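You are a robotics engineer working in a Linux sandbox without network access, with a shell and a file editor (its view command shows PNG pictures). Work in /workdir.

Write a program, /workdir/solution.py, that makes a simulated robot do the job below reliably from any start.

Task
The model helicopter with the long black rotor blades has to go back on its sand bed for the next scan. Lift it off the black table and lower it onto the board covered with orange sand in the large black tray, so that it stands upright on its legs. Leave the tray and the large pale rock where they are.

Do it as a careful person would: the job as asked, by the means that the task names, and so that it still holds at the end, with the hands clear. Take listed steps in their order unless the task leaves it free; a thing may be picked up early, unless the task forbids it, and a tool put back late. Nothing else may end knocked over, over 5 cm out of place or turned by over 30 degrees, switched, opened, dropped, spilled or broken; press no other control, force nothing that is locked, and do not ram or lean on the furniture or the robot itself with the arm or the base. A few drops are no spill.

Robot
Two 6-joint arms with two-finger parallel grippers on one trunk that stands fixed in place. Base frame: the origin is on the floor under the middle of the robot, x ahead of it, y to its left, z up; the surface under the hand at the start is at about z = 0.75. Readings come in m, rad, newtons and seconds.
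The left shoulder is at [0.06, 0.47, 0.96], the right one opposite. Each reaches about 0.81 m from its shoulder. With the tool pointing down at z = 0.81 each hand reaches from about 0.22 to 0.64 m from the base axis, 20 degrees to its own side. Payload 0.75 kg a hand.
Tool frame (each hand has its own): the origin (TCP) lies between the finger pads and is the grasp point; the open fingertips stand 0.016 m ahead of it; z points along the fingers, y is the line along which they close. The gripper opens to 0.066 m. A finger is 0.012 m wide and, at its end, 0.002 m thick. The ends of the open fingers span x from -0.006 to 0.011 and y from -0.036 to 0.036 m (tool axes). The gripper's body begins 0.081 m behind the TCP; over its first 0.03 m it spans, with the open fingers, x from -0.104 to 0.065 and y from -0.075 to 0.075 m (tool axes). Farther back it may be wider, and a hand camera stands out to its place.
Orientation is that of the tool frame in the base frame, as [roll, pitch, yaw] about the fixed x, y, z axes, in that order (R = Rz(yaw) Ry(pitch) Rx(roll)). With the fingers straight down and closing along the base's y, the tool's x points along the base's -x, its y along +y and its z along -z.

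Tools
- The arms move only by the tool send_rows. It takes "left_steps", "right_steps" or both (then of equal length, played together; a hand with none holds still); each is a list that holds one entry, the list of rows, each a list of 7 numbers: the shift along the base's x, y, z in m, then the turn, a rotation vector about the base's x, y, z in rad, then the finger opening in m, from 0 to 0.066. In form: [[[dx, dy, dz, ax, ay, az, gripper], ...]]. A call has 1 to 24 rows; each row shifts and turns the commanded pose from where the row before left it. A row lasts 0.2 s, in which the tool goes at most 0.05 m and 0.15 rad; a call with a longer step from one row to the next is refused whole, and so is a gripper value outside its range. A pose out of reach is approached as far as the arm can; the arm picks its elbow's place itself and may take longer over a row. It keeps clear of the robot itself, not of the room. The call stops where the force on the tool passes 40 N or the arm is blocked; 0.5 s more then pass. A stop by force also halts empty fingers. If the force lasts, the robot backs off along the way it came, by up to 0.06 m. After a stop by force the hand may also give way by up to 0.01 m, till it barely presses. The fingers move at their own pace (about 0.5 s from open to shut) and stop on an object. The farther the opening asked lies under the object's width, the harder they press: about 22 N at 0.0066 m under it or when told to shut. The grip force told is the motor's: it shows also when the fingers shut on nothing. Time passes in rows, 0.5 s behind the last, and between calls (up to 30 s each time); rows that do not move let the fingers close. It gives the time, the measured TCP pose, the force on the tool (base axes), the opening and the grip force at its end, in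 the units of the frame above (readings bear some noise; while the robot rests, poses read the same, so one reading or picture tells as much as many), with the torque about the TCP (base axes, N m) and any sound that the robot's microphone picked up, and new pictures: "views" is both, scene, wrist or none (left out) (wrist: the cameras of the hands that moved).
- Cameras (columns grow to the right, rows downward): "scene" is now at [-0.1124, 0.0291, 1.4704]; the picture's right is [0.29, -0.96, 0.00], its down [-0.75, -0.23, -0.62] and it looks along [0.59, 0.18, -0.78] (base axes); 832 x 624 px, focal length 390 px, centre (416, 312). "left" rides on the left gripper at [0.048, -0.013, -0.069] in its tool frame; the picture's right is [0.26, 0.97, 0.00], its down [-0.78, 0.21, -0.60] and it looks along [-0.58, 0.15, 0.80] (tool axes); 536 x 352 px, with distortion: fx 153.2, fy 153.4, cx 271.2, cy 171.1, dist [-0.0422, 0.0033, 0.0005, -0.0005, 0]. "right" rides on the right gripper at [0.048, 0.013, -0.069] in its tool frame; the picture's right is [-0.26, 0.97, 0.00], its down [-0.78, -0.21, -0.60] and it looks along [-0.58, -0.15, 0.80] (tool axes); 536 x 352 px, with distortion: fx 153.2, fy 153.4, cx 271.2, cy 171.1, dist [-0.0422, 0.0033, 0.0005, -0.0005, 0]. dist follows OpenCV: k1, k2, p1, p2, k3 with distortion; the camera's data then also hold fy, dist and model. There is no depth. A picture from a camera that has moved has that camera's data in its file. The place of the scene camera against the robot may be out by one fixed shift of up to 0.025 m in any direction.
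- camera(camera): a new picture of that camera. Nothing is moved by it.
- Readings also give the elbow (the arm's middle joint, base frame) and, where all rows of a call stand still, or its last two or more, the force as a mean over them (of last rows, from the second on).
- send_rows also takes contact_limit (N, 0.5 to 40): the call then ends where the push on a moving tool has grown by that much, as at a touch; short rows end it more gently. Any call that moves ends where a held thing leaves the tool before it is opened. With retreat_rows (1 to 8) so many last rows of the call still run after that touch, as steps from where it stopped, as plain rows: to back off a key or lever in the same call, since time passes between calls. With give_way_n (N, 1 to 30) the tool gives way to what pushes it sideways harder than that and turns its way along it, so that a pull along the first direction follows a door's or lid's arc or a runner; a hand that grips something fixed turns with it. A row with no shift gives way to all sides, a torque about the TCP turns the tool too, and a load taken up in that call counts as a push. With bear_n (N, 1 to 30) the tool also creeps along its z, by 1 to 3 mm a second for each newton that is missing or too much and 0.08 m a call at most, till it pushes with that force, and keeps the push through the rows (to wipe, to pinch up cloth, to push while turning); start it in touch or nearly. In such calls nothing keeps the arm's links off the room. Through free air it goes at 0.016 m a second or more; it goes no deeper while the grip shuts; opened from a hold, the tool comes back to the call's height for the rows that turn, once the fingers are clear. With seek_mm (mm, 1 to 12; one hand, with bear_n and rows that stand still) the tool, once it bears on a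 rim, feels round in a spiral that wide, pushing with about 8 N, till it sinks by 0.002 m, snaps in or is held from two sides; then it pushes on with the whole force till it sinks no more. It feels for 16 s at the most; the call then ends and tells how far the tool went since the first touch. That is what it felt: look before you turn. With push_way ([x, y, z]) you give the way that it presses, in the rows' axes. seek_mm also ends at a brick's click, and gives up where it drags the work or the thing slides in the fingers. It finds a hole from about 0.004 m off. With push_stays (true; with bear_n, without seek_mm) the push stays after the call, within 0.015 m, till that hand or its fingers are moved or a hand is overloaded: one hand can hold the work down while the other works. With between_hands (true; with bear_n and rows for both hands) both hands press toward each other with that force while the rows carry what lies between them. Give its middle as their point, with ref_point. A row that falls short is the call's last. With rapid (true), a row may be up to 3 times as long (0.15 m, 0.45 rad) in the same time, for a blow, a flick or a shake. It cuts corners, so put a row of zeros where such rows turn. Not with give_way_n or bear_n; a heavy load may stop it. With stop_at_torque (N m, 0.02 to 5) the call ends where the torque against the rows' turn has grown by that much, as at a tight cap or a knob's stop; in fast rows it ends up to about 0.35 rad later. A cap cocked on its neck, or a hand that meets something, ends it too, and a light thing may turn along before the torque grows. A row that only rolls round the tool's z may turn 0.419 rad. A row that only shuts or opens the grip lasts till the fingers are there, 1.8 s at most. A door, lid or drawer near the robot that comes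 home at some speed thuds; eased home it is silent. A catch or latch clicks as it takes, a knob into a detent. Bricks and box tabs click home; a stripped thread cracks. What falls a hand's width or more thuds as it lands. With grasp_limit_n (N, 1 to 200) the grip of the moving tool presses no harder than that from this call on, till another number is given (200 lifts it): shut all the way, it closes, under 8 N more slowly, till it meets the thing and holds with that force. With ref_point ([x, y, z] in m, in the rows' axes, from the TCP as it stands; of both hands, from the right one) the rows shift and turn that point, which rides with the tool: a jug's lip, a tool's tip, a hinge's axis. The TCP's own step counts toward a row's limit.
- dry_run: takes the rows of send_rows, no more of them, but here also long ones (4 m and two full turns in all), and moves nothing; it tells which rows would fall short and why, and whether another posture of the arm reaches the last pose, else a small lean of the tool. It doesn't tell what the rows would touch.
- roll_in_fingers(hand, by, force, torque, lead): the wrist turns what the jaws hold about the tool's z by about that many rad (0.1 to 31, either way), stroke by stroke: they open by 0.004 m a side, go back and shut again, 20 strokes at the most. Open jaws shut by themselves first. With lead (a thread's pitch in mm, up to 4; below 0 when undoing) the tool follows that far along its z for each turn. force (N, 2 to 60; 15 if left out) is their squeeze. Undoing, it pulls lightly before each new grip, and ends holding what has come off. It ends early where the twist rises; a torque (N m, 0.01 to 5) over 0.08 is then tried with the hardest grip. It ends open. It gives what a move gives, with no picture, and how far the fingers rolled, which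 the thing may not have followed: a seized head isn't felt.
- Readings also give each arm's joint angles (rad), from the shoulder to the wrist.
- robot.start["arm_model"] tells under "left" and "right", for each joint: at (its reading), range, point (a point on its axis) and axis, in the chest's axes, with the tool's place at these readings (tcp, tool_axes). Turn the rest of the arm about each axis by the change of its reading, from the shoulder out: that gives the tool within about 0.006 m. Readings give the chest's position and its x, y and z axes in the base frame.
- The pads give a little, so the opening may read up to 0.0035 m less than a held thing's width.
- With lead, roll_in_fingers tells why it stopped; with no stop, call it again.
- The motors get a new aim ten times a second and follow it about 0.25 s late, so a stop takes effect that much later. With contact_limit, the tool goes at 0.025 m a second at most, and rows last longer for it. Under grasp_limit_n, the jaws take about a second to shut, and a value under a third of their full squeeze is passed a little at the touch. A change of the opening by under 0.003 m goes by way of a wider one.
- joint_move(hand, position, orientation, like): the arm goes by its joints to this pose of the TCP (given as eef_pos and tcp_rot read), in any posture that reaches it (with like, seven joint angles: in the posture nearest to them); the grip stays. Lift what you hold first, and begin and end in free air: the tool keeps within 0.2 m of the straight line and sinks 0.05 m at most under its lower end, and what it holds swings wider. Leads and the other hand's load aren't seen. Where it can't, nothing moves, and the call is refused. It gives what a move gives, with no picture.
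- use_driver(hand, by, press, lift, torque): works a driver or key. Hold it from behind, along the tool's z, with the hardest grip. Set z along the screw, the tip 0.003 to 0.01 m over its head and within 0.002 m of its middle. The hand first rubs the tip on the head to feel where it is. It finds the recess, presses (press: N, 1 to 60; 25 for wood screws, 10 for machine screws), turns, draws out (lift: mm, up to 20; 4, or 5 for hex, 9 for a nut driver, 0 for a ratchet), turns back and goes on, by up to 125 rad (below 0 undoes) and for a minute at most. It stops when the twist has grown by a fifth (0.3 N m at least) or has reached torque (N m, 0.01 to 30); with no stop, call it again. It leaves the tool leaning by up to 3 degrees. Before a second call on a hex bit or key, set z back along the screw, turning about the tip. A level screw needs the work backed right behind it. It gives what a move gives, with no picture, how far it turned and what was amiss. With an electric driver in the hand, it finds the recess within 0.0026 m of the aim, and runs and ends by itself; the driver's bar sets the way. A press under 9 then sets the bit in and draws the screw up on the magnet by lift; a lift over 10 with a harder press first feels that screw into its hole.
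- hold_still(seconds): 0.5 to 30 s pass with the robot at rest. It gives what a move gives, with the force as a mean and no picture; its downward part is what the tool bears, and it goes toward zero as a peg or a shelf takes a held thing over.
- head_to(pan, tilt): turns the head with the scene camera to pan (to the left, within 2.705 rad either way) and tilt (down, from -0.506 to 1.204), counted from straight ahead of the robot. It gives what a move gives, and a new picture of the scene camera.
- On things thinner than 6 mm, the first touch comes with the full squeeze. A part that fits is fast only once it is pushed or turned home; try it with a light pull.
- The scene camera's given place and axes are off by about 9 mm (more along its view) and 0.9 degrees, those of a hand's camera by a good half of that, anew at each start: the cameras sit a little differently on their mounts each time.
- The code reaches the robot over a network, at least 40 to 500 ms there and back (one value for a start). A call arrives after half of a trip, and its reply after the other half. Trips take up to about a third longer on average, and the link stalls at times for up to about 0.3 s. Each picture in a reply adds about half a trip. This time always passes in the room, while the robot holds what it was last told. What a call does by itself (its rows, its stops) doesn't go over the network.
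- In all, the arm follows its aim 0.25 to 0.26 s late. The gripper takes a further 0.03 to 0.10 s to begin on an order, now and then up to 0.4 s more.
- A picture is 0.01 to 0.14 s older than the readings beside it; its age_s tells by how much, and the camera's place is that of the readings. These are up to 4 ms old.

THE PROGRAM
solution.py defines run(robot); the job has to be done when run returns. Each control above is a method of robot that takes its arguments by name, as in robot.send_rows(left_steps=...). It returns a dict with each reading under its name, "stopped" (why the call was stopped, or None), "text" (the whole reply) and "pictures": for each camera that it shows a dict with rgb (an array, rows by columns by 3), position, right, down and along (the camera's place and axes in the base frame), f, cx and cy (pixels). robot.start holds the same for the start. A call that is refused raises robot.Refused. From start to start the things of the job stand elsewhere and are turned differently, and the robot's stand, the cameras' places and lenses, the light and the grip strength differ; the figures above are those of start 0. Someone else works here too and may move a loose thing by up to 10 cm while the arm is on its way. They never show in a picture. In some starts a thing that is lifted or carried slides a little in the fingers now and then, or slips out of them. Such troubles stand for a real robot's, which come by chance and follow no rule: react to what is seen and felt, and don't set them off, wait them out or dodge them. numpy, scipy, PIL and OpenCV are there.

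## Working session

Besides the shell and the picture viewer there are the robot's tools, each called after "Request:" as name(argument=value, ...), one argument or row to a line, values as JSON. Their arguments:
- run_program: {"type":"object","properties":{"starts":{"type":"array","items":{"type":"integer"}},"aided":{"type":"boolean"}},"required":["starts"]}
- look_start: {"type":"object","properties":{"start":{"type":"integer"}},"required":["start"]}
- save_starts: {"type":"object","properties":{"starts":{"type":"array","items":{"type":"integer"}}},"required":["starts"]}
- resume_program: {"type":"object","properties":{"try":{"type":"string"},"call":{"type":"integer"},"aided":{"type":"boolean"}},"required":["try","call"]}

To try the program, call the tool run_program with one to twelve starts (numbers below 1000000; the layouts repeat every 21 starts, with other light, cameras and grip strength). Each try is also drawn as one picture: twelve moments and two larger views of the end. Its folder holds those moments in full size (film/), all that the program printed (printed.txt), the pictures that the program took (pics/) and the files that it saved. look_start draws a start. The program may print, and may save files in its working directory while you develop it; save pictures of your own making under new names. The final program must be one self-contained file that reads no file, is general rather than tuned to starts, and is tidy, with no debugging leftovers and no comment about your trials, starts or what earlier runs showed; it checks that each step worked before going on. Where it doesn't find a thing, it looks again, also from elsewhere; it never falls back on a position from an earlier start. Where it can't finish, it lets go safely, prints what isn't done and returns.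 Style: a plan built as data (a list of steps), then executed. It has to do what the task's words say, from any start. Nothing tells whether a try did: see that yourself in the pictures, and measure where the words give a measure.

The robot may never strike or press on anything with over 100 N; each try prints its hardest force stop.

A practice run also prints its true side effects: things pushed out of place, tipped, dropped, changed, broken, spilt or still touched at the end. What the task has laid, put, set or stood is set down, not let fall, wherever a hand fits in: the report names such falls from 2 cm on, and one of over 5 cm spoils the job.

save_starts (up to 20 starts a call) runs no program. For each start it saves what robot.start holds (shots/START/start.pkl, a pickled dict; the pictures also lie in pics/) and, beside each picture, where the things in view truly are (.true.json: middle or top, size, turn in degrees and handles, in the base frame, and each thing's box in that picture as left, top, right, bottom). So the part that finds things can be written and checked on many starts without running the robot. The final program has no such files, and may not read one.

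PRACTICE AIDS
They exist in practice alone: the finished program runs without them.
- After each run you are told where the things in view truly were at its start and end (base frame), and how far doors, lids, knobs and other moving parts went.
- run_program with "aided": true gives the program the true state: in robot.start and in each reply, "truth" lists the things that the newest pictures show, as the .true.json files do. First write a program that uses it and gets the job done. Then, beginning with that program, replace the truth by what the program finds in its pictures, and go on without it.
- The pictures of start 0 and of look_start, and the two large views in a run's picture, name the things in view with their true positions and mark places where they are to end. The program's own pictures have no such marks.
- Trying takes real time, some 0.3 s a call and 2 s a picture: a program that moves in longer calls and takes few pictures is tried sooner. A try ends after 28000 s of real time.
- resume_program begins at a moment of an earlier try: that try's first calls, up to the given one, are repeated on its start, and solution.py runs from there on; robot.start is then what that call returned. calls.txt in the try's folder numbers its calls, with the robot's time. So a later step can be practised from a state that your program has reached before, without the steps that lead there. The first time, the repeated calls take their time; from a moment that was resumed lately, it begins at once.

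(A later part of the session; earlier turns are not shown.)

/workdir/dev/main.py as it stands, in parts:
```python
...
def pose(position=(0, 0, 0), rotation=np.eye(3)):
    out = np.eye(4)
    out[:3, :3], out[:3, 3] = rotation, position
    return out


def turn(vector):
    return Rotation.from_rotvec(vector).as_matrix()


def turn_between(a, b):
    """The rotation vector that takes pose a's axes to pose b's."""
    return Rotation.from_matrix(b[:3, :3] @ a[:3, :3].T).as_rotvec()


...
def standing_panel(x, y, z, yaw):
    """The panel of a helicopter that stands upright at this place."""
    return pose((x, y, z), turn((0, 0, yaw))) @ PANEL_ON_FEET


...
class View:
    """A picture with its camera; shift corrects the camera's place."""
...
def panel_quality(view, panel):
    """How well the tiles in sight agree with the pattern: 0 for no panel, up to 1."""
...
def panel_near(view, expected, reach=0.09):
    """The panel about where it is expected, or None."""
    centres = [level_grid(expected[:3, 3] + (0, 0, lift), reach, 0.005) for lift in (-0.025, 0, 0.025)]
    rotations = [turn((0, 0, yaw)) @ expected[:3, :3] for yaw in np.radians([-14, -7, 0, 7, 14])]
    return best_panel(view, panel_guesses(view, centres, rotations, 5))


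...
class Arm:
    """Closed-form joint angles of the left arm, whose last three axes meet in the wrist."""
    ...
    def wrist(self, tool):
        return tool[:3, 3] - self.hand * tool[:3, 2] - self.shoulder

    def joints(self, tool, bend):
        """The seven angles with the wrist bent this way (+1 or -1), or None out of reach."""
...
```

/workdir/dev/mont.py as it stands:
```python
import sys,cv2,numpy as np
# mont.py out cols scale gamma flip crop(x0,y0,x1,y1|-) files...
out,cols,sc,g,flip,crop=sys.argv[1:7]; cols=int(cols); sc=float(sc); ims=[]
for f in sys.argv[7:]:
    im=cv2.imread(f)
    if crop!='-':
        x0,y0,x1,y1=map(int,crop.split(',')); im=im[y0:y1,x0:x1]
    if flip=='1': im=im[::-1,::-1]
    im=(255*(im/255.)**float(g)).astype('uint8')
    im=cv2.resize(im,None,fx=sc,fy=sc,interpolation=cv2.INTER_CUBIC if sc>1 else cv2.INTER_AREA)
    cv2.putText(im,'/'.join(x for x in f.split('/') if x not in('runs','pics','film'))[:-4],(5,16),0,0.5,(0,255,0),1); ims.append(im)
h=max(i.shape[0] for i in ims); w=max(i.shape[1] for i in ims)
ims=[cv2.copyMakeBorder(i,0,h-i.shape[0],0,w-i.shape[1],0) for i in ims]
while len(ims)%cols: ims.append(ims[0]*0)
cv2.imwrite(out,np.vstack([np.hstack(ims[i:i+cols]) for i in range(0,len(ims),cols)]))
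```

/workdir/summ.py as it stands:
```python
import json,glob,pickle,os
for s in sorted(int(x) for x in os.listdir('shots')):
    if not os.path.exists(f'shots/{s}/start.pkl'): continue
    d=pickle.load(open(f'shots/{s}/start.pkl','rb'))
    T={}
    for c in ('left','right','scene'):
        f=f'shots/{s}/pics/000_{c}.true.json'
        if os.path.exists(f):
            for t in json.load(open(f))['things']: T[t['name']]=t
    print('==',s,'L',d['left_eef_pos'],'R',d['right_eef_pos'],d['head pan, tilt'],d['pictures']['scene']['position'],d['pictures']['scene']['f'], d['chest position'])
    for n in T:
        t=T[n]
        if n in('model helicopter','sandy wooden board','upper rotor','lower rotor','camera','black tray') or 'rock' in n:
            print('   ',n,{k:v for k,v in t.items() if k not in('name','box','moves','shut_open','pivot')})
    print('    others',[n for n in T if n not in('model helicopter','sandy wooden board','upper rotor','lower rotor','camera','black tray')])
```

View /workdir/pics/m.png

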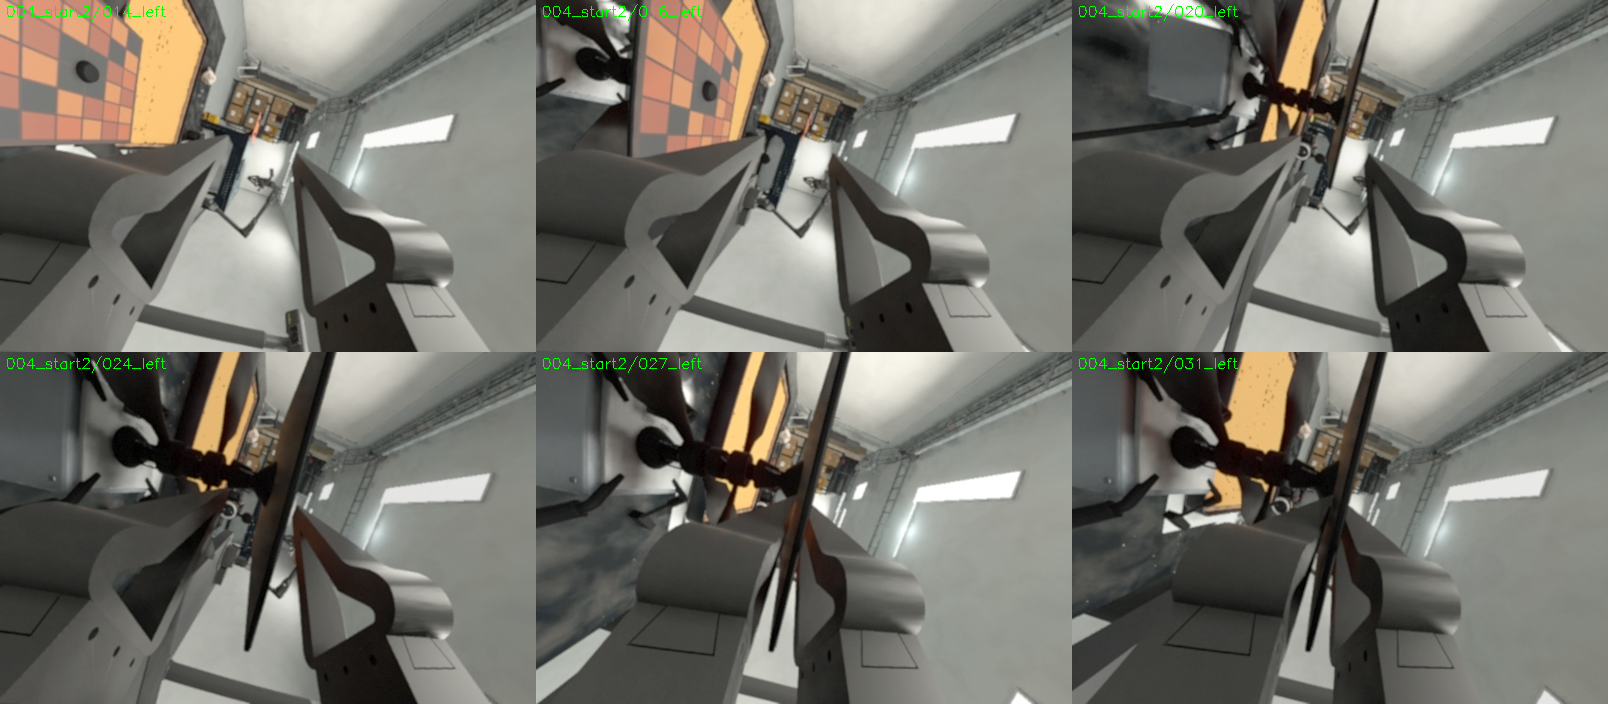

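```bash
cd /workdir; cat > dev/lag.py <<'EOF'
import sys,pickle; sys.path.insert(0,'dev')
from main import *
np.set_printoptions(precision=3,suppress=True,linewidth=200)
st,log=pickle.load(open(sys.argv[1]+'/log.pkl','rb')); A=Arm(st)
def T(r): return pose(r['left_eef_pos'],Rotation.from_euler('xyz',r['left_tcp_rot']).as_matrix())
C=T(st); qp=np.array(st['left_joint angles'])
for i,(n,names,kw,r) in enumerate(log,1):
    if n=='joint_move' and kw['hand']=='left': C=pose(kw['position'],Rotation.from_euler('xyz',kw['orientation']).as_matrix())
    elif n=='send_rows' and 'left_steps' in kw:
        for row in kw['left_steps'][0]: C=pose(C[:3,3]+row[:3],turn(row[3:6])@C[:3,:3])
    else: continue
    q=np.array(r['left_joint angles'])
    qc=A.joints(C,np.sign(q[5])); qm=A.joints(T(r),np.sign(q[5]))
    D=lambda v:np.round(np.delete(v,2)*1e3).astype(int)
    print(i,names[-1][:8],'lag',None if qc is None else D(qc-qm),'moved',D(q-qp),'F',r['left_ft_force'],'d %.3f'%np.linalg.norm(A.wrist(T(r))),'STOP' if r['stopped'] else '')
    if r['stopped']: C=T(r)
    qp=q
EOF
python dev/lag.py runs/004_start2; python dev/lag.py runs/005_start2 | head -45; python - <<'EOF'
import pickle
st,log=pickle.load(open('/workdir/runs/004_start2/log.pkl','rb'))
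print(log[7][3]['text']); print(log[36][3]['text']); print(st['arm_model']['left'])
EOF
```

```text
3 send lag [ 0 -1 10  1 21 -2] moved [   0  190 -844    0  627    1] F [-19.6, 11.4, -28.1] d 0.590 
4 send lag [ 15 -28  31 -22 -13   4] moved [-908 -506  659   -7 -109 -913] F [11.0, 3.6, 10.1] d 0.513 
8 change_p lag [ -5   2 -16  14  -8  -5] moved [  136    98   473 -1677 -3422   379] F [-11.0, -5.5, -4.7] d 0.423 
9 send lag [-3 -2  5 12 -4 -3] moved [  -9   33  105   50    0 -176] F [2.2, -0.7, 5.3] d 0.400 
10 send lag [ 0 -6  7  9  1  0] moved [ 0  4 14  0 -2 -2] F [1.4, -0.2, 5.1] d 0.396 
12 send lag [ 1 -1  2 10 -5 -6] moved [   0   83  159    9   -2 -258] F [1.0, 1.1, 5.5] d 0.359 
15 send lag [-4 -1 -3  3 -9  0] moved [-59  14   2 -11 -66  -2] F [-1.3, -2.3, 3.1] d 0.358 
16 send lag [ 0 -7  5  5 -1  1] moved [ -47  203  139   11  -23 -349] F [2.1, 0.3, 5.0] d 0.324 
19 send lag [  5  -1 -11  11   1   0] moved [213  38 -14 167 145 -17] F [-11.7, 0.4, 3.6] d 0.327 
20 send lag [  4  -3 -10  12   0   0] moved [  5   7 -17   2   2   3] F [-11.6, -0.2, 3.3] d 0.331 
23 send lag [ 2  2 -5 -3  4  0] moved [ 4 -5 -5 18 -3 -3] F [-1.3, 2.2, 5.7] d 0.333 
25 send lag [  1 -41 -16  11  -5   5] moved [   0 -143  -67  -89   33  268] F [1.0, 1.3, -13.1] d 0.349 
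26 send lag [  0 -38 -21  15 -11   2] moved [  0 -42 -10  10  -2   6] F [1.5, -0.9, -11.9] d 0.352 
29 send lag [  4 -13 -18  10   1   1] moved [ 539  213 -346  265  464   -2] F [-13.9, 8.5, -4.6] d 0.432 
32 send lag [  2 -13 -33 -13   1  24] moved [  307   606 -1010  -467   346   679] F [-19.5, 17.2, -1.2] d 0.584 
37 send lag [  14 -148  124  130    5 -123] moved [  11  -21  155  150    8 -187] F [-17.0, 13.7, 0.4] d 0.569 STOP
3 send lag [ 0 -1  8  2 18 -2] moved [   0  189 -839    0  627    1] F [-19.2, 11.4, -25.9] d 0.589 
4 send lag [ 16 -28  32 -19 -13   5] moved [-908 -503  653   -5 -109 -913] F [11.3, 2.1, 11.0] d 0.513 
6 change_p lag [  2  -4 -17  -8  -9   7] moved [ 1136   445    94 -1435 -2508   227] F [-10.1, 9.4, -2.5] d 0.497 
7 send lag [  3  -5 -13  13  -8 -11] moved [   0  335   -7  529 -150 -616] F [-10.8, 11.9, 2.0] d 0.499 
8 send lag [  5  -9 -13   6   3   0] moved [   0  117 -202  -79   40  100] F [-13.5, 15.9, 0.7] d 0.531 
9 send lag [  4 -10   1  11  -7  -8] moved [   2  105   -4  129  -52 -149] F [-4.8, 4.9, 4.1] d 0.531 
10 send lag [ -3 -52   8   5  -5  -2] moved [ -56 -152  360   77 -160 -139] F [13.3, -12.1, -6.0] d 0.471 
11 send lag [  3 -42 -19   4  -4   2] moved [ 51 -94 -98 -84 162 141] F [-0.6, 1.5, -8.2] d 0.489 
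12 send lag [  6  -3 -23  -1   6   7] moved [   3  185 -403 -218   84  264] F [-15.3, 16.6, -0.8] d 0.550 
13 send lag [  3 -11  -7  12  -2 -10] moved [   5  141   -2  142  -40 -164] F [-12.7, 11.2, 3.8] d 0.551 
14 send lag [ -1 -47  -1  10  -3  -7] moved [ -57 -176  400  120 -172 -187] F [14.0, -13.8, -7.1] d 0.490 
15 send lag [  4 -46 -18  -3   3   7] moved [  50 -141   -7  -38  126   82] F [2.1, -1.6, -7.2] d 0.491 
16 send lag [  1  -3 -18  10  -5  -7] moved [   7  240 -520 -344  128  401] F [-14.1, 16.3, 0.4] d 0.566 
17 send lag [ -2  -2 -15  -4  -6  11] moved [   0  131   15  200  -58 -228] F [-1.5, 0.9, 3.6] d 0.564 
18 send lag [ -1 -48  -3   2  -6   5] moved [ -61 -181  431  161 -176 -229] F [15.8, -14.9, -6.8] d 0.504 
19 send lag [  5 -45  -4   6  -3  -3] moved [  53 -194   54  -37  110   82] F [12.3, -11.4, -6.3] d 0.494 
20 send lag [  5   4 -35  -7   7  14] moved [   5  311 -609 -408  129  470] F [-15.3, 17.2, 0.8] d 0.577 
21 send lag [  4  -8 -16   5  -3   3] moved [   2  155  -45  152  -18 -170] F [-15.5, 15.8, 4.9] d 0.581 
22 send lag [ -1 -50  -1   9  -3  -1] moved [ -54 -222  501  251 -183 -324] F [16.2, -14.7, -6.8] d 0.520 
23 send lag [  5 -45  -4   4   2   3] moved [  47 -244  153   11   70   17] F [15.5, -14.0, -4.3] d 0.494 
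24 send lag [  3 -33 -31 -25  -1  26] moved [   7 -305  -52 -587  159  681] F [0.5, 0.4, -6.7] d 0.503 
25 change_p lag [ -4 -43   0   7   6   9] moved [   1   28   19 3147  900 3110] F [11.7, -14.2, 1.2] d 0.500 
26 send lag [ -4  -1 -19  13  11  -7] moved [  -1  246   54  576  156 -635] F [-12.3, 10.6, 1.5] d 0.491 
27 send lag [ -2  -4 -21  -5  -1  10] moved [  -2  165 -244  -96  -49  111] F [-14.3, 14.3, 1.1] d 0.530 
28 send lag [ 0 -6 -9 -1  7  5] moved [  -2  109   -5  119   54 -146] F [-1.0, 1.4, 5.1] d 0.531 
29 send lag [ -5 -46  -1   0   9   3] moved [ -59 -152  358   73  159 -133] F [14.4, -13.9, -6.3] d 0.470 
30 send lag [  0 -42 -19   1   7   3] moved [  57  -91 -107  -87 -159  147] F [0.7, 1.3, -7.0] d 0.490 
31 send lag [  3  -4 -21   7   1  -3] moved [   2  180 -396 -220  -89  263] F [-15.0, 15.7, 0.3] d 0.551 
32 send lag [  3  -8 -13   7   6  -3] moved [   2  138    9  157   49 -183] F [-14.2, 15.7, 3.7] d 0.550 
33 send lag [ -3 -49   0   5   6  -1] moved [ -56 -170  389  117  169 -183] F [14.9, -14.7, -6.7] d 0.490 
34 send lag [  4 -45 -19  -1  -1   7] moved [  49 -146   -5  -51 -127   99] F [1.7, 0.6, -7.5] d 0.491 
35 send lag [  4  -8 -19  -9  -5  14] moved [   7  248 -522 -311 -117  367] F [-15.1, 17.6, 0.4] d 0.566 
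36 send lag [  2  -3 -11  -8   2  13] moved [   3  122   10  165   38 -189] F [2.5, -1.9, 3.3] d 0.565 
37 send lag [ -2 -47  -4   3   4   1] moved [ -57 -187  442  165  171 -232] F [15.1, -14.1, -6.2] d 0.503 
38 send lag [  6 -44   0   6   0  -4] moved [  47 -183   47  -29  -96   70] F [13.6, -12.3, -5.6] d 0.495 
39 send lag [  4  -8 -13   6  -2   1] moved [   9  321 -623 -430 -136  489] F [-15.2, 17.4, 1.1] d 0.578 
40 send lag [  0  -6 -20 -10   1  20] moved [   1  129   -2  196   30 -213] F [-7.3, 7.4, 5.3] d 0.578 
41 send lag [ -3 -47  -7  -1   2   8] moved [ -55 -218  491  234  179 -306] F [15.7, -15.5, -6.9] d 0.517 
42 send lag [  4 -42  -2   7   6  -4] moved [  45 -234  130   -9  -82   39] F [14.3, -12.9, -4.6] d 0.495 
43 send lag [  2 -38 -18  -3   1  10] moved [   9 -300  -52 -583 -144  666] F [2.0, 0.0, -7.1] d 0.504 
time_s: 23.1
left_eef_pos: [0.4581, 0.3653, 1.2047]
left_tcp_rot: [1.703, 0.094, 0.441]
left_ft_force: [-11.0, -5.5, -4.7]
left_wrist_torque: [0.18, 0.04, 0.33]
left_grip_width: 0.0437
left_grip_force: 0.0
left_joint angles: [-0.234, -0.11, 0.0, 1.792, -1.682, -1.363, 0.005]
left_elbow: [0.0854, 0.4769, 1.2642]
right_eef_pos: [0.2782, -0.5217, 1.1558]
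right_tcp_rot: [3.121, 0.004, -3.14]
right_ft_force: [-3.2, 0.9, -2.3]
right_wrist_torque: [-0.05, 0.06, -0.04]
right_grip_width: 0.0439
right_grip_force: 0.1
right_joint angles: [-0.25, -0.393, 0.0, 1.639, 0.021, 1.897, -0.246]
right_elbow: [0.0034, -0.4569, 1.261]
chest position: [-0.0001, 0.0, 0.9601]
chest axes: [[1.0, 0.0, 0.0], [0.0, 1.0, 0.0], [0.0, 0.0, 1.0]]
head pan, tilt: [0.201, 0.852]
time_s: 56.1
left_eef_pos: [0.5501, -0.0885, 1.0077]
left_tcp_rot: [1.754, 0.061, 0.381]
left_ft_force: [-17.0, 13.7, 0.4]
left_wrist_torque: [-0.21, -0.07, 0.01]
left_grip_width: 0.0028
left_grip_force: 29.3
left_joint angles: [0.73, 0.88, 0.0, 0.897, -1.567, -0.463, -0.035]
left_elbow: [0.2607, 0.2894, 1.1045]
right_eef_pos: [0.279, -0.5217, 1.1557]
right_tcp_rot: [3.121, 0.004, -3.14]
right_ft_force: [-3.4, 1.2, -3.9]
right_wrist_torque: [-0.09, -0.24, -0.03]
right_grip_width: 0.0439
right_grip_force: 0.0
right_joint angles: [-0.251, -0.389, 0.0, 1.637, 0.023, 1.897, -0.248]
right_elbow: [0.0039, -0.4572, 1.259]
left joints allow a turn about the tool's z of: [2.967, -2.967]
chest position: [-0.0001, 0.0, 0.9601]
chest axes: [[1.0, 0.0, 0.0], [0.0, 1.0, 0.0], [0.0, 0.0, 1.0]]
head pan, tilt: [0.201, 0.852]
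stops so far: 1, the hardest at 40 N
stopped in row 5 (left hand): the force on the tool passed its limit at 40 N (the readings are from after the stop); the commanded pose is now the measured one
{'at': [0.53791, 0.10891, 0.0, 1.50535, 0.00227, 1.54043, 0.53704], 'range': [[-3.05433, 3.05433], [-1.81514, 1.22173], [0.0, 0.0], [0.03491, 3.10669], [-3.05433, 3.05433], [-1.8326, 2.19911], [-3.05433, 3.05433]], 'point': [[0.06, 0.47, -0.048], [0.06, 0.47, 0.0], [0.06, 0.47, 0.0], [0.1388, 0.423, 0.2917], [0.3104, 0.3206, 0.2831], [0.3962, 0.2694, 0.2787], [0.3949, 0.2699, 0.174]], 'axis': [[0.0, 0.0, -1.0], [0.5124, 0.8587, 0.0], [0.0, 0.0, 0.0], [0.5124, 0.8587, 0.0], [-0.8579, 0.5119, 0.0434], [0.5123, 0.8588, -0.0023], [0.0124, -0.0047, 0.9999]], 'slides': [False, False, False, False, False, False, False], 'tcp': [0.3938, 0.2703, 0.079], 'tool_axes': [[-0.9999, 0.0, 0.0116], [0.0001, 1.0, 0.0047], [-0.0116, 0.0047, -0.9999]]}
```

```bash
cd /workdir; python dev/lag.py runs/005_start7 | sed -n 3,24p; cat > dev/t7.py <<'EOF'
import sys,pickle; sys.path.insert(0,'dev')
from main import *
np.set_printoptions(precision=1,suppress=True,linewidth=200)
st,log=pickle.load(open(sys.argv[1]+'/log.pkl','rb'))
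for i,(n,names,kw,r) in enumerate(log,1):
    for c,p in r.get('pictures',{}).items():
        h=[t for t in r.get('truth',[]) if t['name']=='model helicopter']
        if not h or c=='right': continue
        h=h[0]; P=standing_panel(*h['centre'][:2],h['centre'][2]-0.119,np.radians(h['yaw']))
        v=View({**p,'rgb':cv2.imdecode(p['rgb'],1)}); f=panel_near(v,P)
        print(i,names[0],c,None if f is None else ((f[:3,3]-P[:3,3])*1e3,np.degrees(turn_between(P,f)),round(float(panel_quality(v,f)),2)))
EOF
python dev/t7.py runs/004_start2; python summ.py 2>/dev/null | head -30; cat dev/grip.py | head -40
```

```text
6 change_p lag [  1  -4 -15  -5  -3   8] moved [ 1122   447    73 -1452 -2485   216] F [-12.1, 9.6, -4.4] d 0.498 
7 send lag [  0 -12  -4  18  -8 -15] moved [   2  344  -13  540 -141 -619] F [-10.9, 10.5, 2.8] d 0.500 
8 send lag [ -1  -5 -13  15  -3 -14] moved [   0   96 -179  -75   41   98] F [-13.2, 13.7, 1.9] d 0.529 
9 send lag [ -2  -7 -12  11  -7  -8] moved [   0  120   -8  131  -62 -161] F [-10.6, 10.3, 4.8] d 0.530 
10 send lag [ -6 -47   3   7 -11  -4] moved [ -63 -151  351   73 -159 -134] F [13.3, -12.4, -7.4] d 0.470 
11 send lag [  4 -44 -18   7   1   3] moved [  52  -91 -105  -86  153  143] F [0.4, 1.1, -9.4] d 0.490 
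12 send lag [  0  -3 -19   0  -6   5] moved [  12  174 -398 -218  112  268] F [-14.0, 16.1, 0.8] d 0.551 
13 send lag [ -3  -3 -16 -13  -4  21] moved [   0  138    9  161  -70 -192] F [-3.6, 3.5, 3.3] d 0.549 
14 send lag [ -6 -50  -4  -5  -8   8] moved [ -61 -162  394  111 -166 -172] F [15.2, -14.6, -7.3] d 0.489 
15 send lag [  2 -45 -17   0  -5   3] moved [  49 -150  -19  -71  135  120] F [0.4, -0.3, -8.5] d 0.492 
16 send lag [  2  -4 -21   6   1   1] moved [   9  242 -508 -304  112  356] F [-14.5, 16.9, 0.2] d 0.565 
17 send lag [  2  -4 -14   5  -4   2] moved [   0  133    7  173  -41 -197] F [-6.9, 8.0, 5.1] d 0.565 
18 send lag [ -3 -46 -10  -1  -4   9] moved [ -54 -187  442  174 -174 -241] F [14.0, -13.8, -6.8] d 0.502 
19 send lag [  0 -45  -5   1  -3   6] moved [  50 -185   41  -40  105   80] F [12.7, -11.4, -4.7] d 0.495 
20 send lag [  2   0 -29 -10   4  18] moved [   2  311 -612 -413  132  482] F [-14.9, 17.4, 1.1] d 0.578 
21 send lag [  0  -8 -17  -3  -6  13] moved [   4  148  -33  153  -19 -178] F [-11.6, 12.3, 5.0] d 0.580 
22 send lag [ -4 -51  -2   2 -10   6] moved [ -54 -221  501  253 -178 -325] F [16.5, -15.7, -6.5] d 0.519 
23 send lag [  3 -44  -2  12  -7  -6] moved [  45 -243  148   -1   65   30] F [13.7, -14.0, -4.0] d 0.495 
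24 send lag [  2 -43 -17  -3   8  10] moved [   9 -297  -61 -575  144  663] F [3.0, -1.5, -7.1] d 0.505 
25 change_p lag [-2 -5 -4  9  5  3] moved [   1  -17   33 3147  915 3121] F [-5.0, 2.3, 2.4] d 0.500 
26 send lag [  0  -7 -12  12   7  -5] moved [  -5  338   12  560  147 -627] F [-11.2, 10.5, 2.4] d 0.498 
27 send lag [  0  -8 -17 -14   2  17] moved [   2  110 -204  -75  -46   96] F [-12.4, 14.2, 0.2] d 0.530 
5 clear_view scene (array([-17.3, -20.9,  14.7]), array([-0.8,  0.5, -0.9]), 0.97)
6 find_bed scene (array([-17.4, -20.9,  14.8]), array([-0.8,  0.5, -0.9]), 0.97)
7 find_helicopter scene (array([-17.2, -20.8,  14.6]), array([-0.8,  0.5, -0.9]), 0.97)
11 line_up left (array([-27.9,  -6.2,  -4.5]), array([-0.2,  0.3, -3. ]), 0.97)
13 line_up left (array([-27.1,  -8.6,  -4.1]), array([-0.5,  1.1, -3.1]), 0.97)
14 line_up scene (array([-16.6, -20.6,  14.2]), array([-0.9,  0.4, -0.9]), 0.96)
17 line_up left None
18 line_up scene (array([-17.4, -20.9,  14.8]), array([-0.8,  0.5, -0.9]), 0.97)
21 pinch left None
22 pinch scene (array([-14.4, -19.9,  13.1]), array([-1., -0., -1.]), 0.75)
24 pinch left None
27 lift left None
28 lift scene (array([-14.5, -18.5,  10.8]), array([-1.2,  0.2, -0.4]), 0.97)
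30 carry left None
31 carry scene (array([-21.5, -15.9,  12.3]), array([ 0.2, -1.5, -0.1]), 0.97)
33 carry left None
34 carry scene (array([-21.7, -10.4,  14.8]), array([-0.9, -0.4, -0.6]), 0.97)
35 aim scene (array([-22.3, -10.4,  15.2]), array([-0.9, -0.4, -0.7]), 0.97)
36 aim scene (array([-22.2, -10.5,  14.3]), array([-1. , -0.4, -0.8]), 0.97)
== 0 L [0.3006, 0.1883, 1.1203] R [0.3521, -0.0357, 0.9895] [0.297, 0.901] [-0.1124  0.0291  1.4704] 390.4 [-0.0001, 0.0, 0.9601]
    model helicopter {'centre': [0.38, 0.312, 0.869], 'size': [0.263, 0.263, 0.239], 'yaw': -132.0, 'tilt': 0, 'foot_top_z': [0.75, 0.989]}
    sandy wooden board {'top': [0.557, -0.094, 0.767], 'size': [0.344, 0.47], 'yaw': -91.0}
    upper rotor {'centre': [0.382, 0.301, 0.927], 'axis': [-0.02, 0.14, -0.99], 'now': 0.0}
    lower rotor {'centre': [0.381, 0.305, 0.897], 'axis': [0.02, -0.14, 0.99], 'now': -0.0}
    black tray {'centre': [0.557, -0.094, 0.772], 'size': [0.386, 0.512, 0.043], 'yaw': -91.0, 'tilt': 0, 'foot_top_z': [0.75, 0.794]}
    camera {'centre': [0.326, -0.412, 0.804], 'size': [0.14, 0.134, 0.108], 'yaw': -170.0, 'tilt': 0, 'foot_top_z': [0.75, 0.858]}
    others ['tape strip', 'wooden board', 'lens flap', 'zoom ring', 'shutter button', 'battery lid', 'battery lid latch', 'camera power switch']
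== 2 L [0.3938, 0.2703, 1.039] R [0.2873, -0.0425, 1.0701] [0.157, 0.763] [-0.0987  0.0172  1.4847] 422.2 [-0.0001, 0.0, 0.9601]
    model helicopter {'centre': [0.489, 0.311, 0.869], 'size': [0.263, 0.263, 0.239], 'yaw': -89.0, 'tilt': 0, 'foot_top_z': [0.75, 0.989]}
    sandy wooden board {'top': [0.607, -0.094, 0.767], 'size': [0.344, 0.47], 'yaw': -91.0}
    upper rotor {'centre': [0.498, 0.304, 0.927], 'axis': [-0.11, 0.09, -0.99], 'now': 0.0}
    lower rotor {'centre': [0.494, 0.307, 0.897], 'axis': [0.11, -0.09, 0.99], 'now': -0.0}
    others ['tape strip', 'lens flap']
== 4 L [0.3386, 0.2458, 1.0965] R [0.3395, -0.1004, 0.9905] [0.241, 0.787] [-0.1021  0.0257  1.4822] 395.5 [0.0001, 0.0, 0.96]
    model helicopter {'centre': [0.533, 0.289, 0.869], 'size': [0.263, 0.263, 0.239], 'yaw': -32.0, 'tilt': 0, 'foot_top_z': [0.75, 0.989]}
    sandy wooden board {'top': [0.557, -0.144, 0.767], 'size': [0.344, 0.47], 'yaw': -91.0}
    upper rotor {'centre': [0.543, 0.292, 0.927], 'axis': [-0.13, -0.05, -0.99], 'now': 0.0}
    lower rotor {'centre': [0.539, 0.291, 0.897], 'axis': [0.13, 0.05, 0.99], 'now': -0.0}
    black tray {'centre': [0.557, -0.144, 0.772], 'size': [0.386, 0.512, 0.043], 'yaw': -91.0, 'tilt': 0, 'foot_top_z': [0.75, 0.794]}
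    camera {'centre': [0.326, -0.462, 0.804], 'size': [0.14, 0.134, 0.108], 'yaw': -170.0, 'tilt': 0, 'foot_top_z': [0.75, 0.858]}
    others ['tape strip', 'lens flap', 'wooden board', 'zoom ring', 'shutter button', 'battery lid', 'battery lid latch', 'camera power switch', 'mode dial']
== 5 L [0.3587, 0.2159, 1.0545] R [0.3431, -0.0861, 0.989] [0.206, 0.784] [-0.1011  0.0221  1.4824] 399.3 [0.0001, 0.0001, 0.96]
    model helicopter {'centre': [0.528, 0.338, 0.869], 'size': [0.263, 0.263, 0.239], 'yaw': 116.0, 'tilt': 0, 'foot_top_z': [0.75, 0.989]}
    sandy wooden board {'top': [0.557, -0.094, 0.767], 'size': [0.344, 0.47], 'yaw': -91.0}
    upper rotor {'centre': [0.517, 0.34, 0.927], 'axis': [0.14, -0.03, -0.99], 'now': 0.0}
    lower rotor {'centre': [0.522, 0.339, 0.897], 'axis': [-0.14, 0.03, 0.99], 'now': -0.0}
    black tray {'centre': [0.557, -0.094, 0.772], 'size': [0.386, 0.512, 0.043], 'yaw': -91.0, 'tilt': 0, 'foot_top_z': [0.75, 0.794]}
    camera {'centre': [0.326, -0.412, 0.804], 'size': [0.14, 0.134, 0.108], 'yaw': -170.0, 'tilt': 0, 'foot_top_z': [0.75, 0.858]}
    others ['tape strip', 'lens flap', 'wooden board', 'zoom ring', 'shutter button', 'battery lid', 'battery lid latch', 'camera power switch', 'mode dial']
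import sys; sys.path.insert(0,'dev')
import numpy as np, cv2, pickle
from scipy.spatial.transform import Rotation as Rot
s,l=pickle.load(open('runs/003_start2/log.pkl','rb'))
outs=[]
for i,plane in ((7,'xz'),(7,'xz2')):
    r=l[i][1]; p=r['pictures']['scene']; P=np.array(r['left_eef_pos']); R=Rot.from_euler('xyz',r['left_tcp_rot']).as_matrix()
    a=np.arange(-0.17,0.04,0.00025); b=np.arange(-0.11,0.09,0.00025)
    A,B=np.meshgrid(a,b)
    L=np.stack([B,0*A-(0.045 if plane=='xz' else 0),A],-1)
    W=L@R.T+P-p['position']; z=W@p['along']
    print(i,R.T@(p['position']-P))
    u=p['cx']+p['f']*(W@p['right'])/z; v=p['cy']+p['f']*(W@p['down'])/z
    im=cv2.remap(p['rgb'],u.astype('f4'),v.astype('f4'),cv2.INTER_CUBIC)[...,::-1]
    im=(255*(im/255.)**0.6).astype('uint8').copy()
    for x in range(-160,41,20):
        c=int((x/1000+0.17)/0.00025); cv2.line(im,(c,0),(c,799),(0,160,0),1); cv2.putText(im,str(x),(c+2,12),0,0.45,(0,0,255),1)
    for y in range(-100,90,20):
        c=int((y/1000+0.11-(0.01 if plane=='yz' else 0))/0.00025); cv2.line(im,(0,c),(839,c),(0,160,0),1); cv2.putText(im,str(y),(2,c-2),0,0.45,(0,0,255),1)
    outs.append(im)
cv2.imwrite('pics/m.png',np.hstack(outs[:2]))
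```

```bash
cd /workdir; python - <<'EOF'
import json,os,numpy as np
for s in sorted(int(x) for x in os.listdir('shots') if os.path.exists(f'shots/{x}/start.pkl')):
    T={t['name']:t for c in ('left','right','scene') for t in json.load(open(f'shots/{s}/pics/000_{c}.true.json'))['things']}
    h=T['model helicopter']; b=T['sandy wooden board']['top']
    print(s,h['centre'][:2],h['yaw'],b[:2],'D %.3f'%np.hypot(b[0]-.06,b[1]-.47),'Dh %.3f'%np.hypot(h['centre'][0]-.06,h['centre'][1]-.47), T.get('lens flap'))
EOF
```

```text
0 [0.38, 0.312] -132.0 [0.557, -0.094] D 0.752 Dh 0.357 {'name': 'lens flap', 'centre': [0.299, -0.341, 0.9], 'handles': [[0.299, -0.34, 0.936]], 'moves': 'turns', 'axis': [0.98, 0.17, 0.0], 'pivot': [0.3, -0.346, 0.853], 'now': 170.0, 'shut_open': [0.0, 170.0], 'box': [696, 391, 733, 432]}
2 [0.489, 0.311] -89.0 [0.607, -0.094] D 0.786 Dh 0.458 {'name': 'lens flap', 'centre': [0.349, -0.341, 0.9], 'handles': [[0.349, -0.34, 0.936]], 'moves': 'turns', 'axis': [0.98, 0.17, 0.0], 'pivot': [0.35, -0.346, 0.853], 'now': 170.0, 'shut_open': [0.0, 170.0], 'box': [678, 390, 706, 432]}
4 [0.533, 0.289] -32.0 [0.557, -0.144] D 0.790 Dh 0.506 {'name': 'lens flap', 'centre': [0.299, -0.391, 0.9], 'handles': [[0.299, -0.39, 0.936]], 'moves': 'turns', 'axis': [0.98, 0.17, 0.0], 'pivot': [0.3, -0.396, 0.853], 'now': 170.0, 'shut_open': [0.0, 170.0], 'box': [732, 429, 771, 472]}
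5 [0.528, 0.338] 116.0 [0.557, -0.094] D 0.752 Dh 0.486 {'name': 'lens flap', 'centre': [0.299, -0.341, 0.9], 'handles': [[0.299, -0.34, 0.936]], 'moves': 'turns', 'axis': [0.98, 0.17, 0.0], 'pivot': [0.3, -0.346, 0.853], 'now': 170.0, 'shut_open': [0.0, 170.0], 'box': [672, 401, 702, 441]}
6 [0.534, 0.371] -68.0 [0.557, -0.094] D 0.752 Dh 0.484 {'name': 'lens flap', 'centre': [0.299, -0.341, 0.9], 'handles': [[0.299, -0.34, 0.936]], 'moves': 'turns', 'axis': [0.98, 0.17, 0.0], 'pivot': [0.3, -0.346, 0.853], 'now': 170.0, 'shut_open': [0.0, 170.0], 'box': [708, 406, 742, 449]}
7 [0.523, 0.401] -111.0 [0.557, -0.044] D 0.715 Dh 0.468 {'name': 'lens flap', 'centre': [0.299, -0.291, 0.9], 'handles': [[0.299, -0.29, 0.936]], 'moves': 'turns', 'axis': [0.98, 0.17, 0.0], 'pivot': [0.3, -0.296, 0.853], 'now': 170.0, 'shut_open': [0.0, 170.0], 'box': [692, 415, 724, 459]}
8 [0.407, 0.321] 122.0 [0.557, -0.094] D 0.752 Dh 0.378 {'name': 'lens flap', 'centre': [0.299, -0.341, 0.9], 'handles': [[0.299, -0.34, 0.936]], 'moves': 'turns', 'axis': [0.98, 0.17, 0.0], 'pivot': [0.3, -0.346, 0.853], 'now': 170.0, 'shut_open': [0.0, 170.0], 'box': [675, 433, 705, 472]}
9 [0.536, 0.323] 107.0 [0.607, -0.094] D 0.786 Dh 0.498 {'name': 'lens flap', 'centre': [0.349, -0.341, 0.9], 'handles': [[0.349, -0.34, 0.936]], 'moves': 'turns', 'axis': [0.98, 0.17, 0.0], 'pivot': [0.35, -0.346, 0.853], 'now': 170.0, 'shut_open': [0.0, 170.0], 'box': [692, 440, 724, 477]}
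10 [0.432, 0.373] -84.0 [0.557, -0.044] D 0.715 Dh 0.384 {'name': 'lens flap', 'centre': [0.299, -0.291, 0.9], 'handles': [[0.299, -0.29, 0.936]], 'moves': 'turns', 'axis': [0.98, 0.17, 0.0], 'pivot': [0.3, -0.296, 0.853], 'now': 170.0, 'shut_open': [0.0, 170.0], 'box': [662, 337, 695, 373]}
11 [0.493, 0.307] 180.0 [0.607, -0.044] D 0.751 Dh 0.463 {'name': 'lens flap', 'centre': [0.349, -0.291, 0.9], 'handles': [[0.349, -0.29, 0.936]], 'moves': 'turns', 'axis': [0.98, 0.17, 0.0], 'pivot': [0.35, -0.296, 0.853], 'now': 170.0, 'shut_open': [0.0, 170.0], 'box': [649, 427, 672, 466]}
12 [0.473, 0.303] -179.0 [0.507, -0.094] D 0.720 Dh 0.445 {'name': 'lens flap', 'centre': [0.249, -0.341, 0.9], 'handles': [[0.249, -0.34, 0.936]], 'moves': 'turns', 'axis': [0.98, 0.17, 0.0], 'pivot': [0.25, -0.346, 0.853], 'now': 170.0, 'shut_open': [0.0, 170.0], 'box': [662, 452, 693, 491]}
13 [0.383, 0.354] 157.0 [0.557, -0.044] D 0.715 Dh 0.343 {'name': 'lens flap', 'centre': [0.299, -0.291, 0.9], 'handles': [[0.299, -0.29, 0.936]], 'moves': 'turns', 'axis': [0.98, 0.17, 0.0], 'pivot': [0.3, -0.296, 0.853], 'now': 170.0, 'shut_open': [0.0, 170.0], 'box': [689, 365, 725, 404]}
14 [0.403, 0.291] -19.0 [0.557, -0.094] D 0.752 Dh 0.387 {'name': 'lens flap', 'centre': [0.299, -0.341, 0.9], 'handles': [[0.299, -0.34, 0.936]], 'moves': 'turns', 'axis': [0.98, 0.17, 0.0], 'pivot': [0.3, -0.346, 0.853], 'now': 170.0, 'shut_open': [0.0, 170.0], 'box': [671, 352, 703, 387]}
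15 [0.557, 0.335] 132.0 [0.557, -0.094] D 0.752 Dh 0.515 {'name': 'lens flap', 'centre': [0.299, -0.341, 0.9], 'handles': [[0.299, -0.34, 0.936]], 'moves': 'turns', 'axis': [0.98, 0.17, 0.0], 'pivot': [0.3, -0.346, 0.853], 'now': 170.0, 'shut_open': [0.0, 170.0], 'box': [722, 445, 759, 491]}
17 [0.432, 0.343] 174.0 [0.557, -0.044] D 0.715 Dh 0.393 {'name': 'lens flap', 'centre': [0.299, -0.291, 0.9], 'handles': [[0.299, -0.29, 0.936]], 'moves': 'turns', 'axis': [0.98, 0.17, 0.0], 'pivot': [0.3, -0.296, 0.853], 'now': 170.0, 'shut_open': [0.0, 170.0], 'box': [712, 453, 749, 498]}
18 [0.446, 0.316] -176.0 [0.557, -0.044] D 0.715 Dh 0.416 {'name': 'lens flap', 'centre': [0.299, -0.291, 0.9], 'handles': [[0.299, -0.29, 0.936]], 'moves': 'turns', 'axis': [0.98, 0.17, 0.0], 'pivot': [0.3, -0.296, 0.853], 'now': 170.0, 'shut_open': [0.0, 170.0], 'box': [649, 327, 677, 364]}
19 [0.422, 0.323] -52.0 [0.557, -0.094] D 0.752 Dh 0.391 {'name': 'lens flap', 'centre': [0.299, -0.341, 0.9], 'handles': [[0.299, -0.34, 0.936]], 'moves': 'turns', 'axis': [0.98, 0.17, 0.0], 'pivot': [0.3, -0.346, 0.853], 'now': 170.0, 'shut_open': [0.0, 170.0], 'box': [733, 378, 777, 422]}
```

```bash
cd /workdir; python - <<'EOF'
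import json,os,numpy as np,pickle
for s in sorted(int(x) for x in os.listdir('shots') if os.path.exists(f'shots/{x}/start.pkl')):
    T={t['name']:t for c in ('left','right','scene') for t in json.load(open(f'shots/{s}/pics/000_{c}.true.json'))['things']}
    print(s,[(k,v.get('centre'),v.get('size')) for k,v in T.items() if 'rock' in k])
st,log=pickle.load(open('runs/004_start2/log.pkl','rb'))
for t in log[5][3]['truth']: print({k:v for k,v in t.items() if k!='box'})
EOF
python dev/mont.py pics/m.png 2 1 0.7 0 - runs/004_start2/pics/0{08,17,25,40}_scene.png
```

```text
0 []
2 []
4 []
5 []
6 []
7 []
8 []
9 []
10 [('large rock', [0.7, -0.373, 0.783], [0.112, 0.079, 0.066])]
11 []
12 []
13 []
14 []
15 []
17 []
18 [('large rock', [0.7, -0.373, 0.783], [0.112, 0.079, 0.066])]
19 []
{'name': 'model helicopter', 'centre': [0.489, 0.311, 0.869], 'size': [0.263, 0.263, 0.239], 'yaw': -89.0, 'tilt': 0, 'foot_top_z': [0.75, 0.989]}
{'name': 'sandy wooden board', 'top': [0.607, -0.094, 0.767], 'size': [0.344, 0.47], 'yaw': -91.0}
{'name': 'mode dial', 'centre': [0.33, -0.462, 0.844], 'handles': [[0.33, -0.462, 0.845]], 'moves': 'turns', 'axis': [0.0, 0.0, 1.0], 'pivot': [0.33, -0.462, 0.84], 'now': 0.0, 'shut_open': [0.0, 120.0]}
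{'name': 'lens flap', 'centre': [0.349, -0.341, 0.9], 'handles': [[0.349, -0.34, 0.936]], 'moves': 'turns', 'axis': [0.98, 0.17, 0.0], 'pivot': [0.35, -0.346, 0.853], 'now': 170.0, 'shut_open': [0.0, 170.0]}
{'name': 'camera power switch', 'centre': [0.408, -0.46, 0.843], 'handles': [[0.408, -0.46, 0.844]], 'moves': 'slides', 'axis': [-0.17, 0.98, 0.0], 'now': 0.0, 'shut_open': [0.0, 0.01]}
{'name': 'shutter button', 'centre': [0.4, -0.425, 0.839], 'handles': [[0.4, -0.425, 0.841]], 'moves': 'slides', 'axis': [0.0, 0.0, -1.0], 'now': -0.0, 'shut_open': [0.0, 0.002]}
{'name': 'battery lid', 'centre': [0.433, -0.43, 0.827], 'handles': [[0.427, -0.4, 0.829]], 'moves': 'turns', 'axis': [0.98, 0.17, 0.0], 'pivot': [0.438, -0.46, 0.812], 'now': -0.0, 'shut_open': [0.0, 110.0]}
{'name': 'camera', 'centre': [0.376, -0.412, 0.804], 'size': [0.14, 0.134, 0.108], 'yaw': -170.0, 'tilt': 0, 'foot_top_z': [0.75, 0.858]}
{'name': 'zoom ring', 'centre': [0.358, -0.39, 0.8], 'handles': [[0.358, -0.39, 0.8]], 'moves': 'turns', 'axis': [-0.17, 0.98, 0.0], 'pivot': [0.363, -0.42, 0.8], 'now': 0.0, 'shut_open': [0.0, 70.0]}
{'name': 'battery lid latch', 'centre': [0.454, -0.419, 0.806], 'handles': [[0.46, -0.421, 0.799]], 'moves': 'slides', 'axis': [0.17, -0.98, 0.0], 'now': 0.0, 'shut_open': [0.0, 0.014]}
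{'name': 'upper rotor', 'centre': [0.498, 0.304, 0.927], 'moves': 'turns', 'axis': [-0.11, 0.09, -0.99], 'pivot': [0.498, 0.304, 0.927], 'now': 0.0, 'shut_open': [0.0, 360.0]}
{'name': 'lower rotor', 'centre': [0.494, 0.307, 0.897], 'moves': 'turns', 'axis': [0.11, -0.09, 0.99], 'pivot': [0.494, 0.307, 0.897], 'now': -0.0, 'shut_open': [0.0, 360.0]}
```

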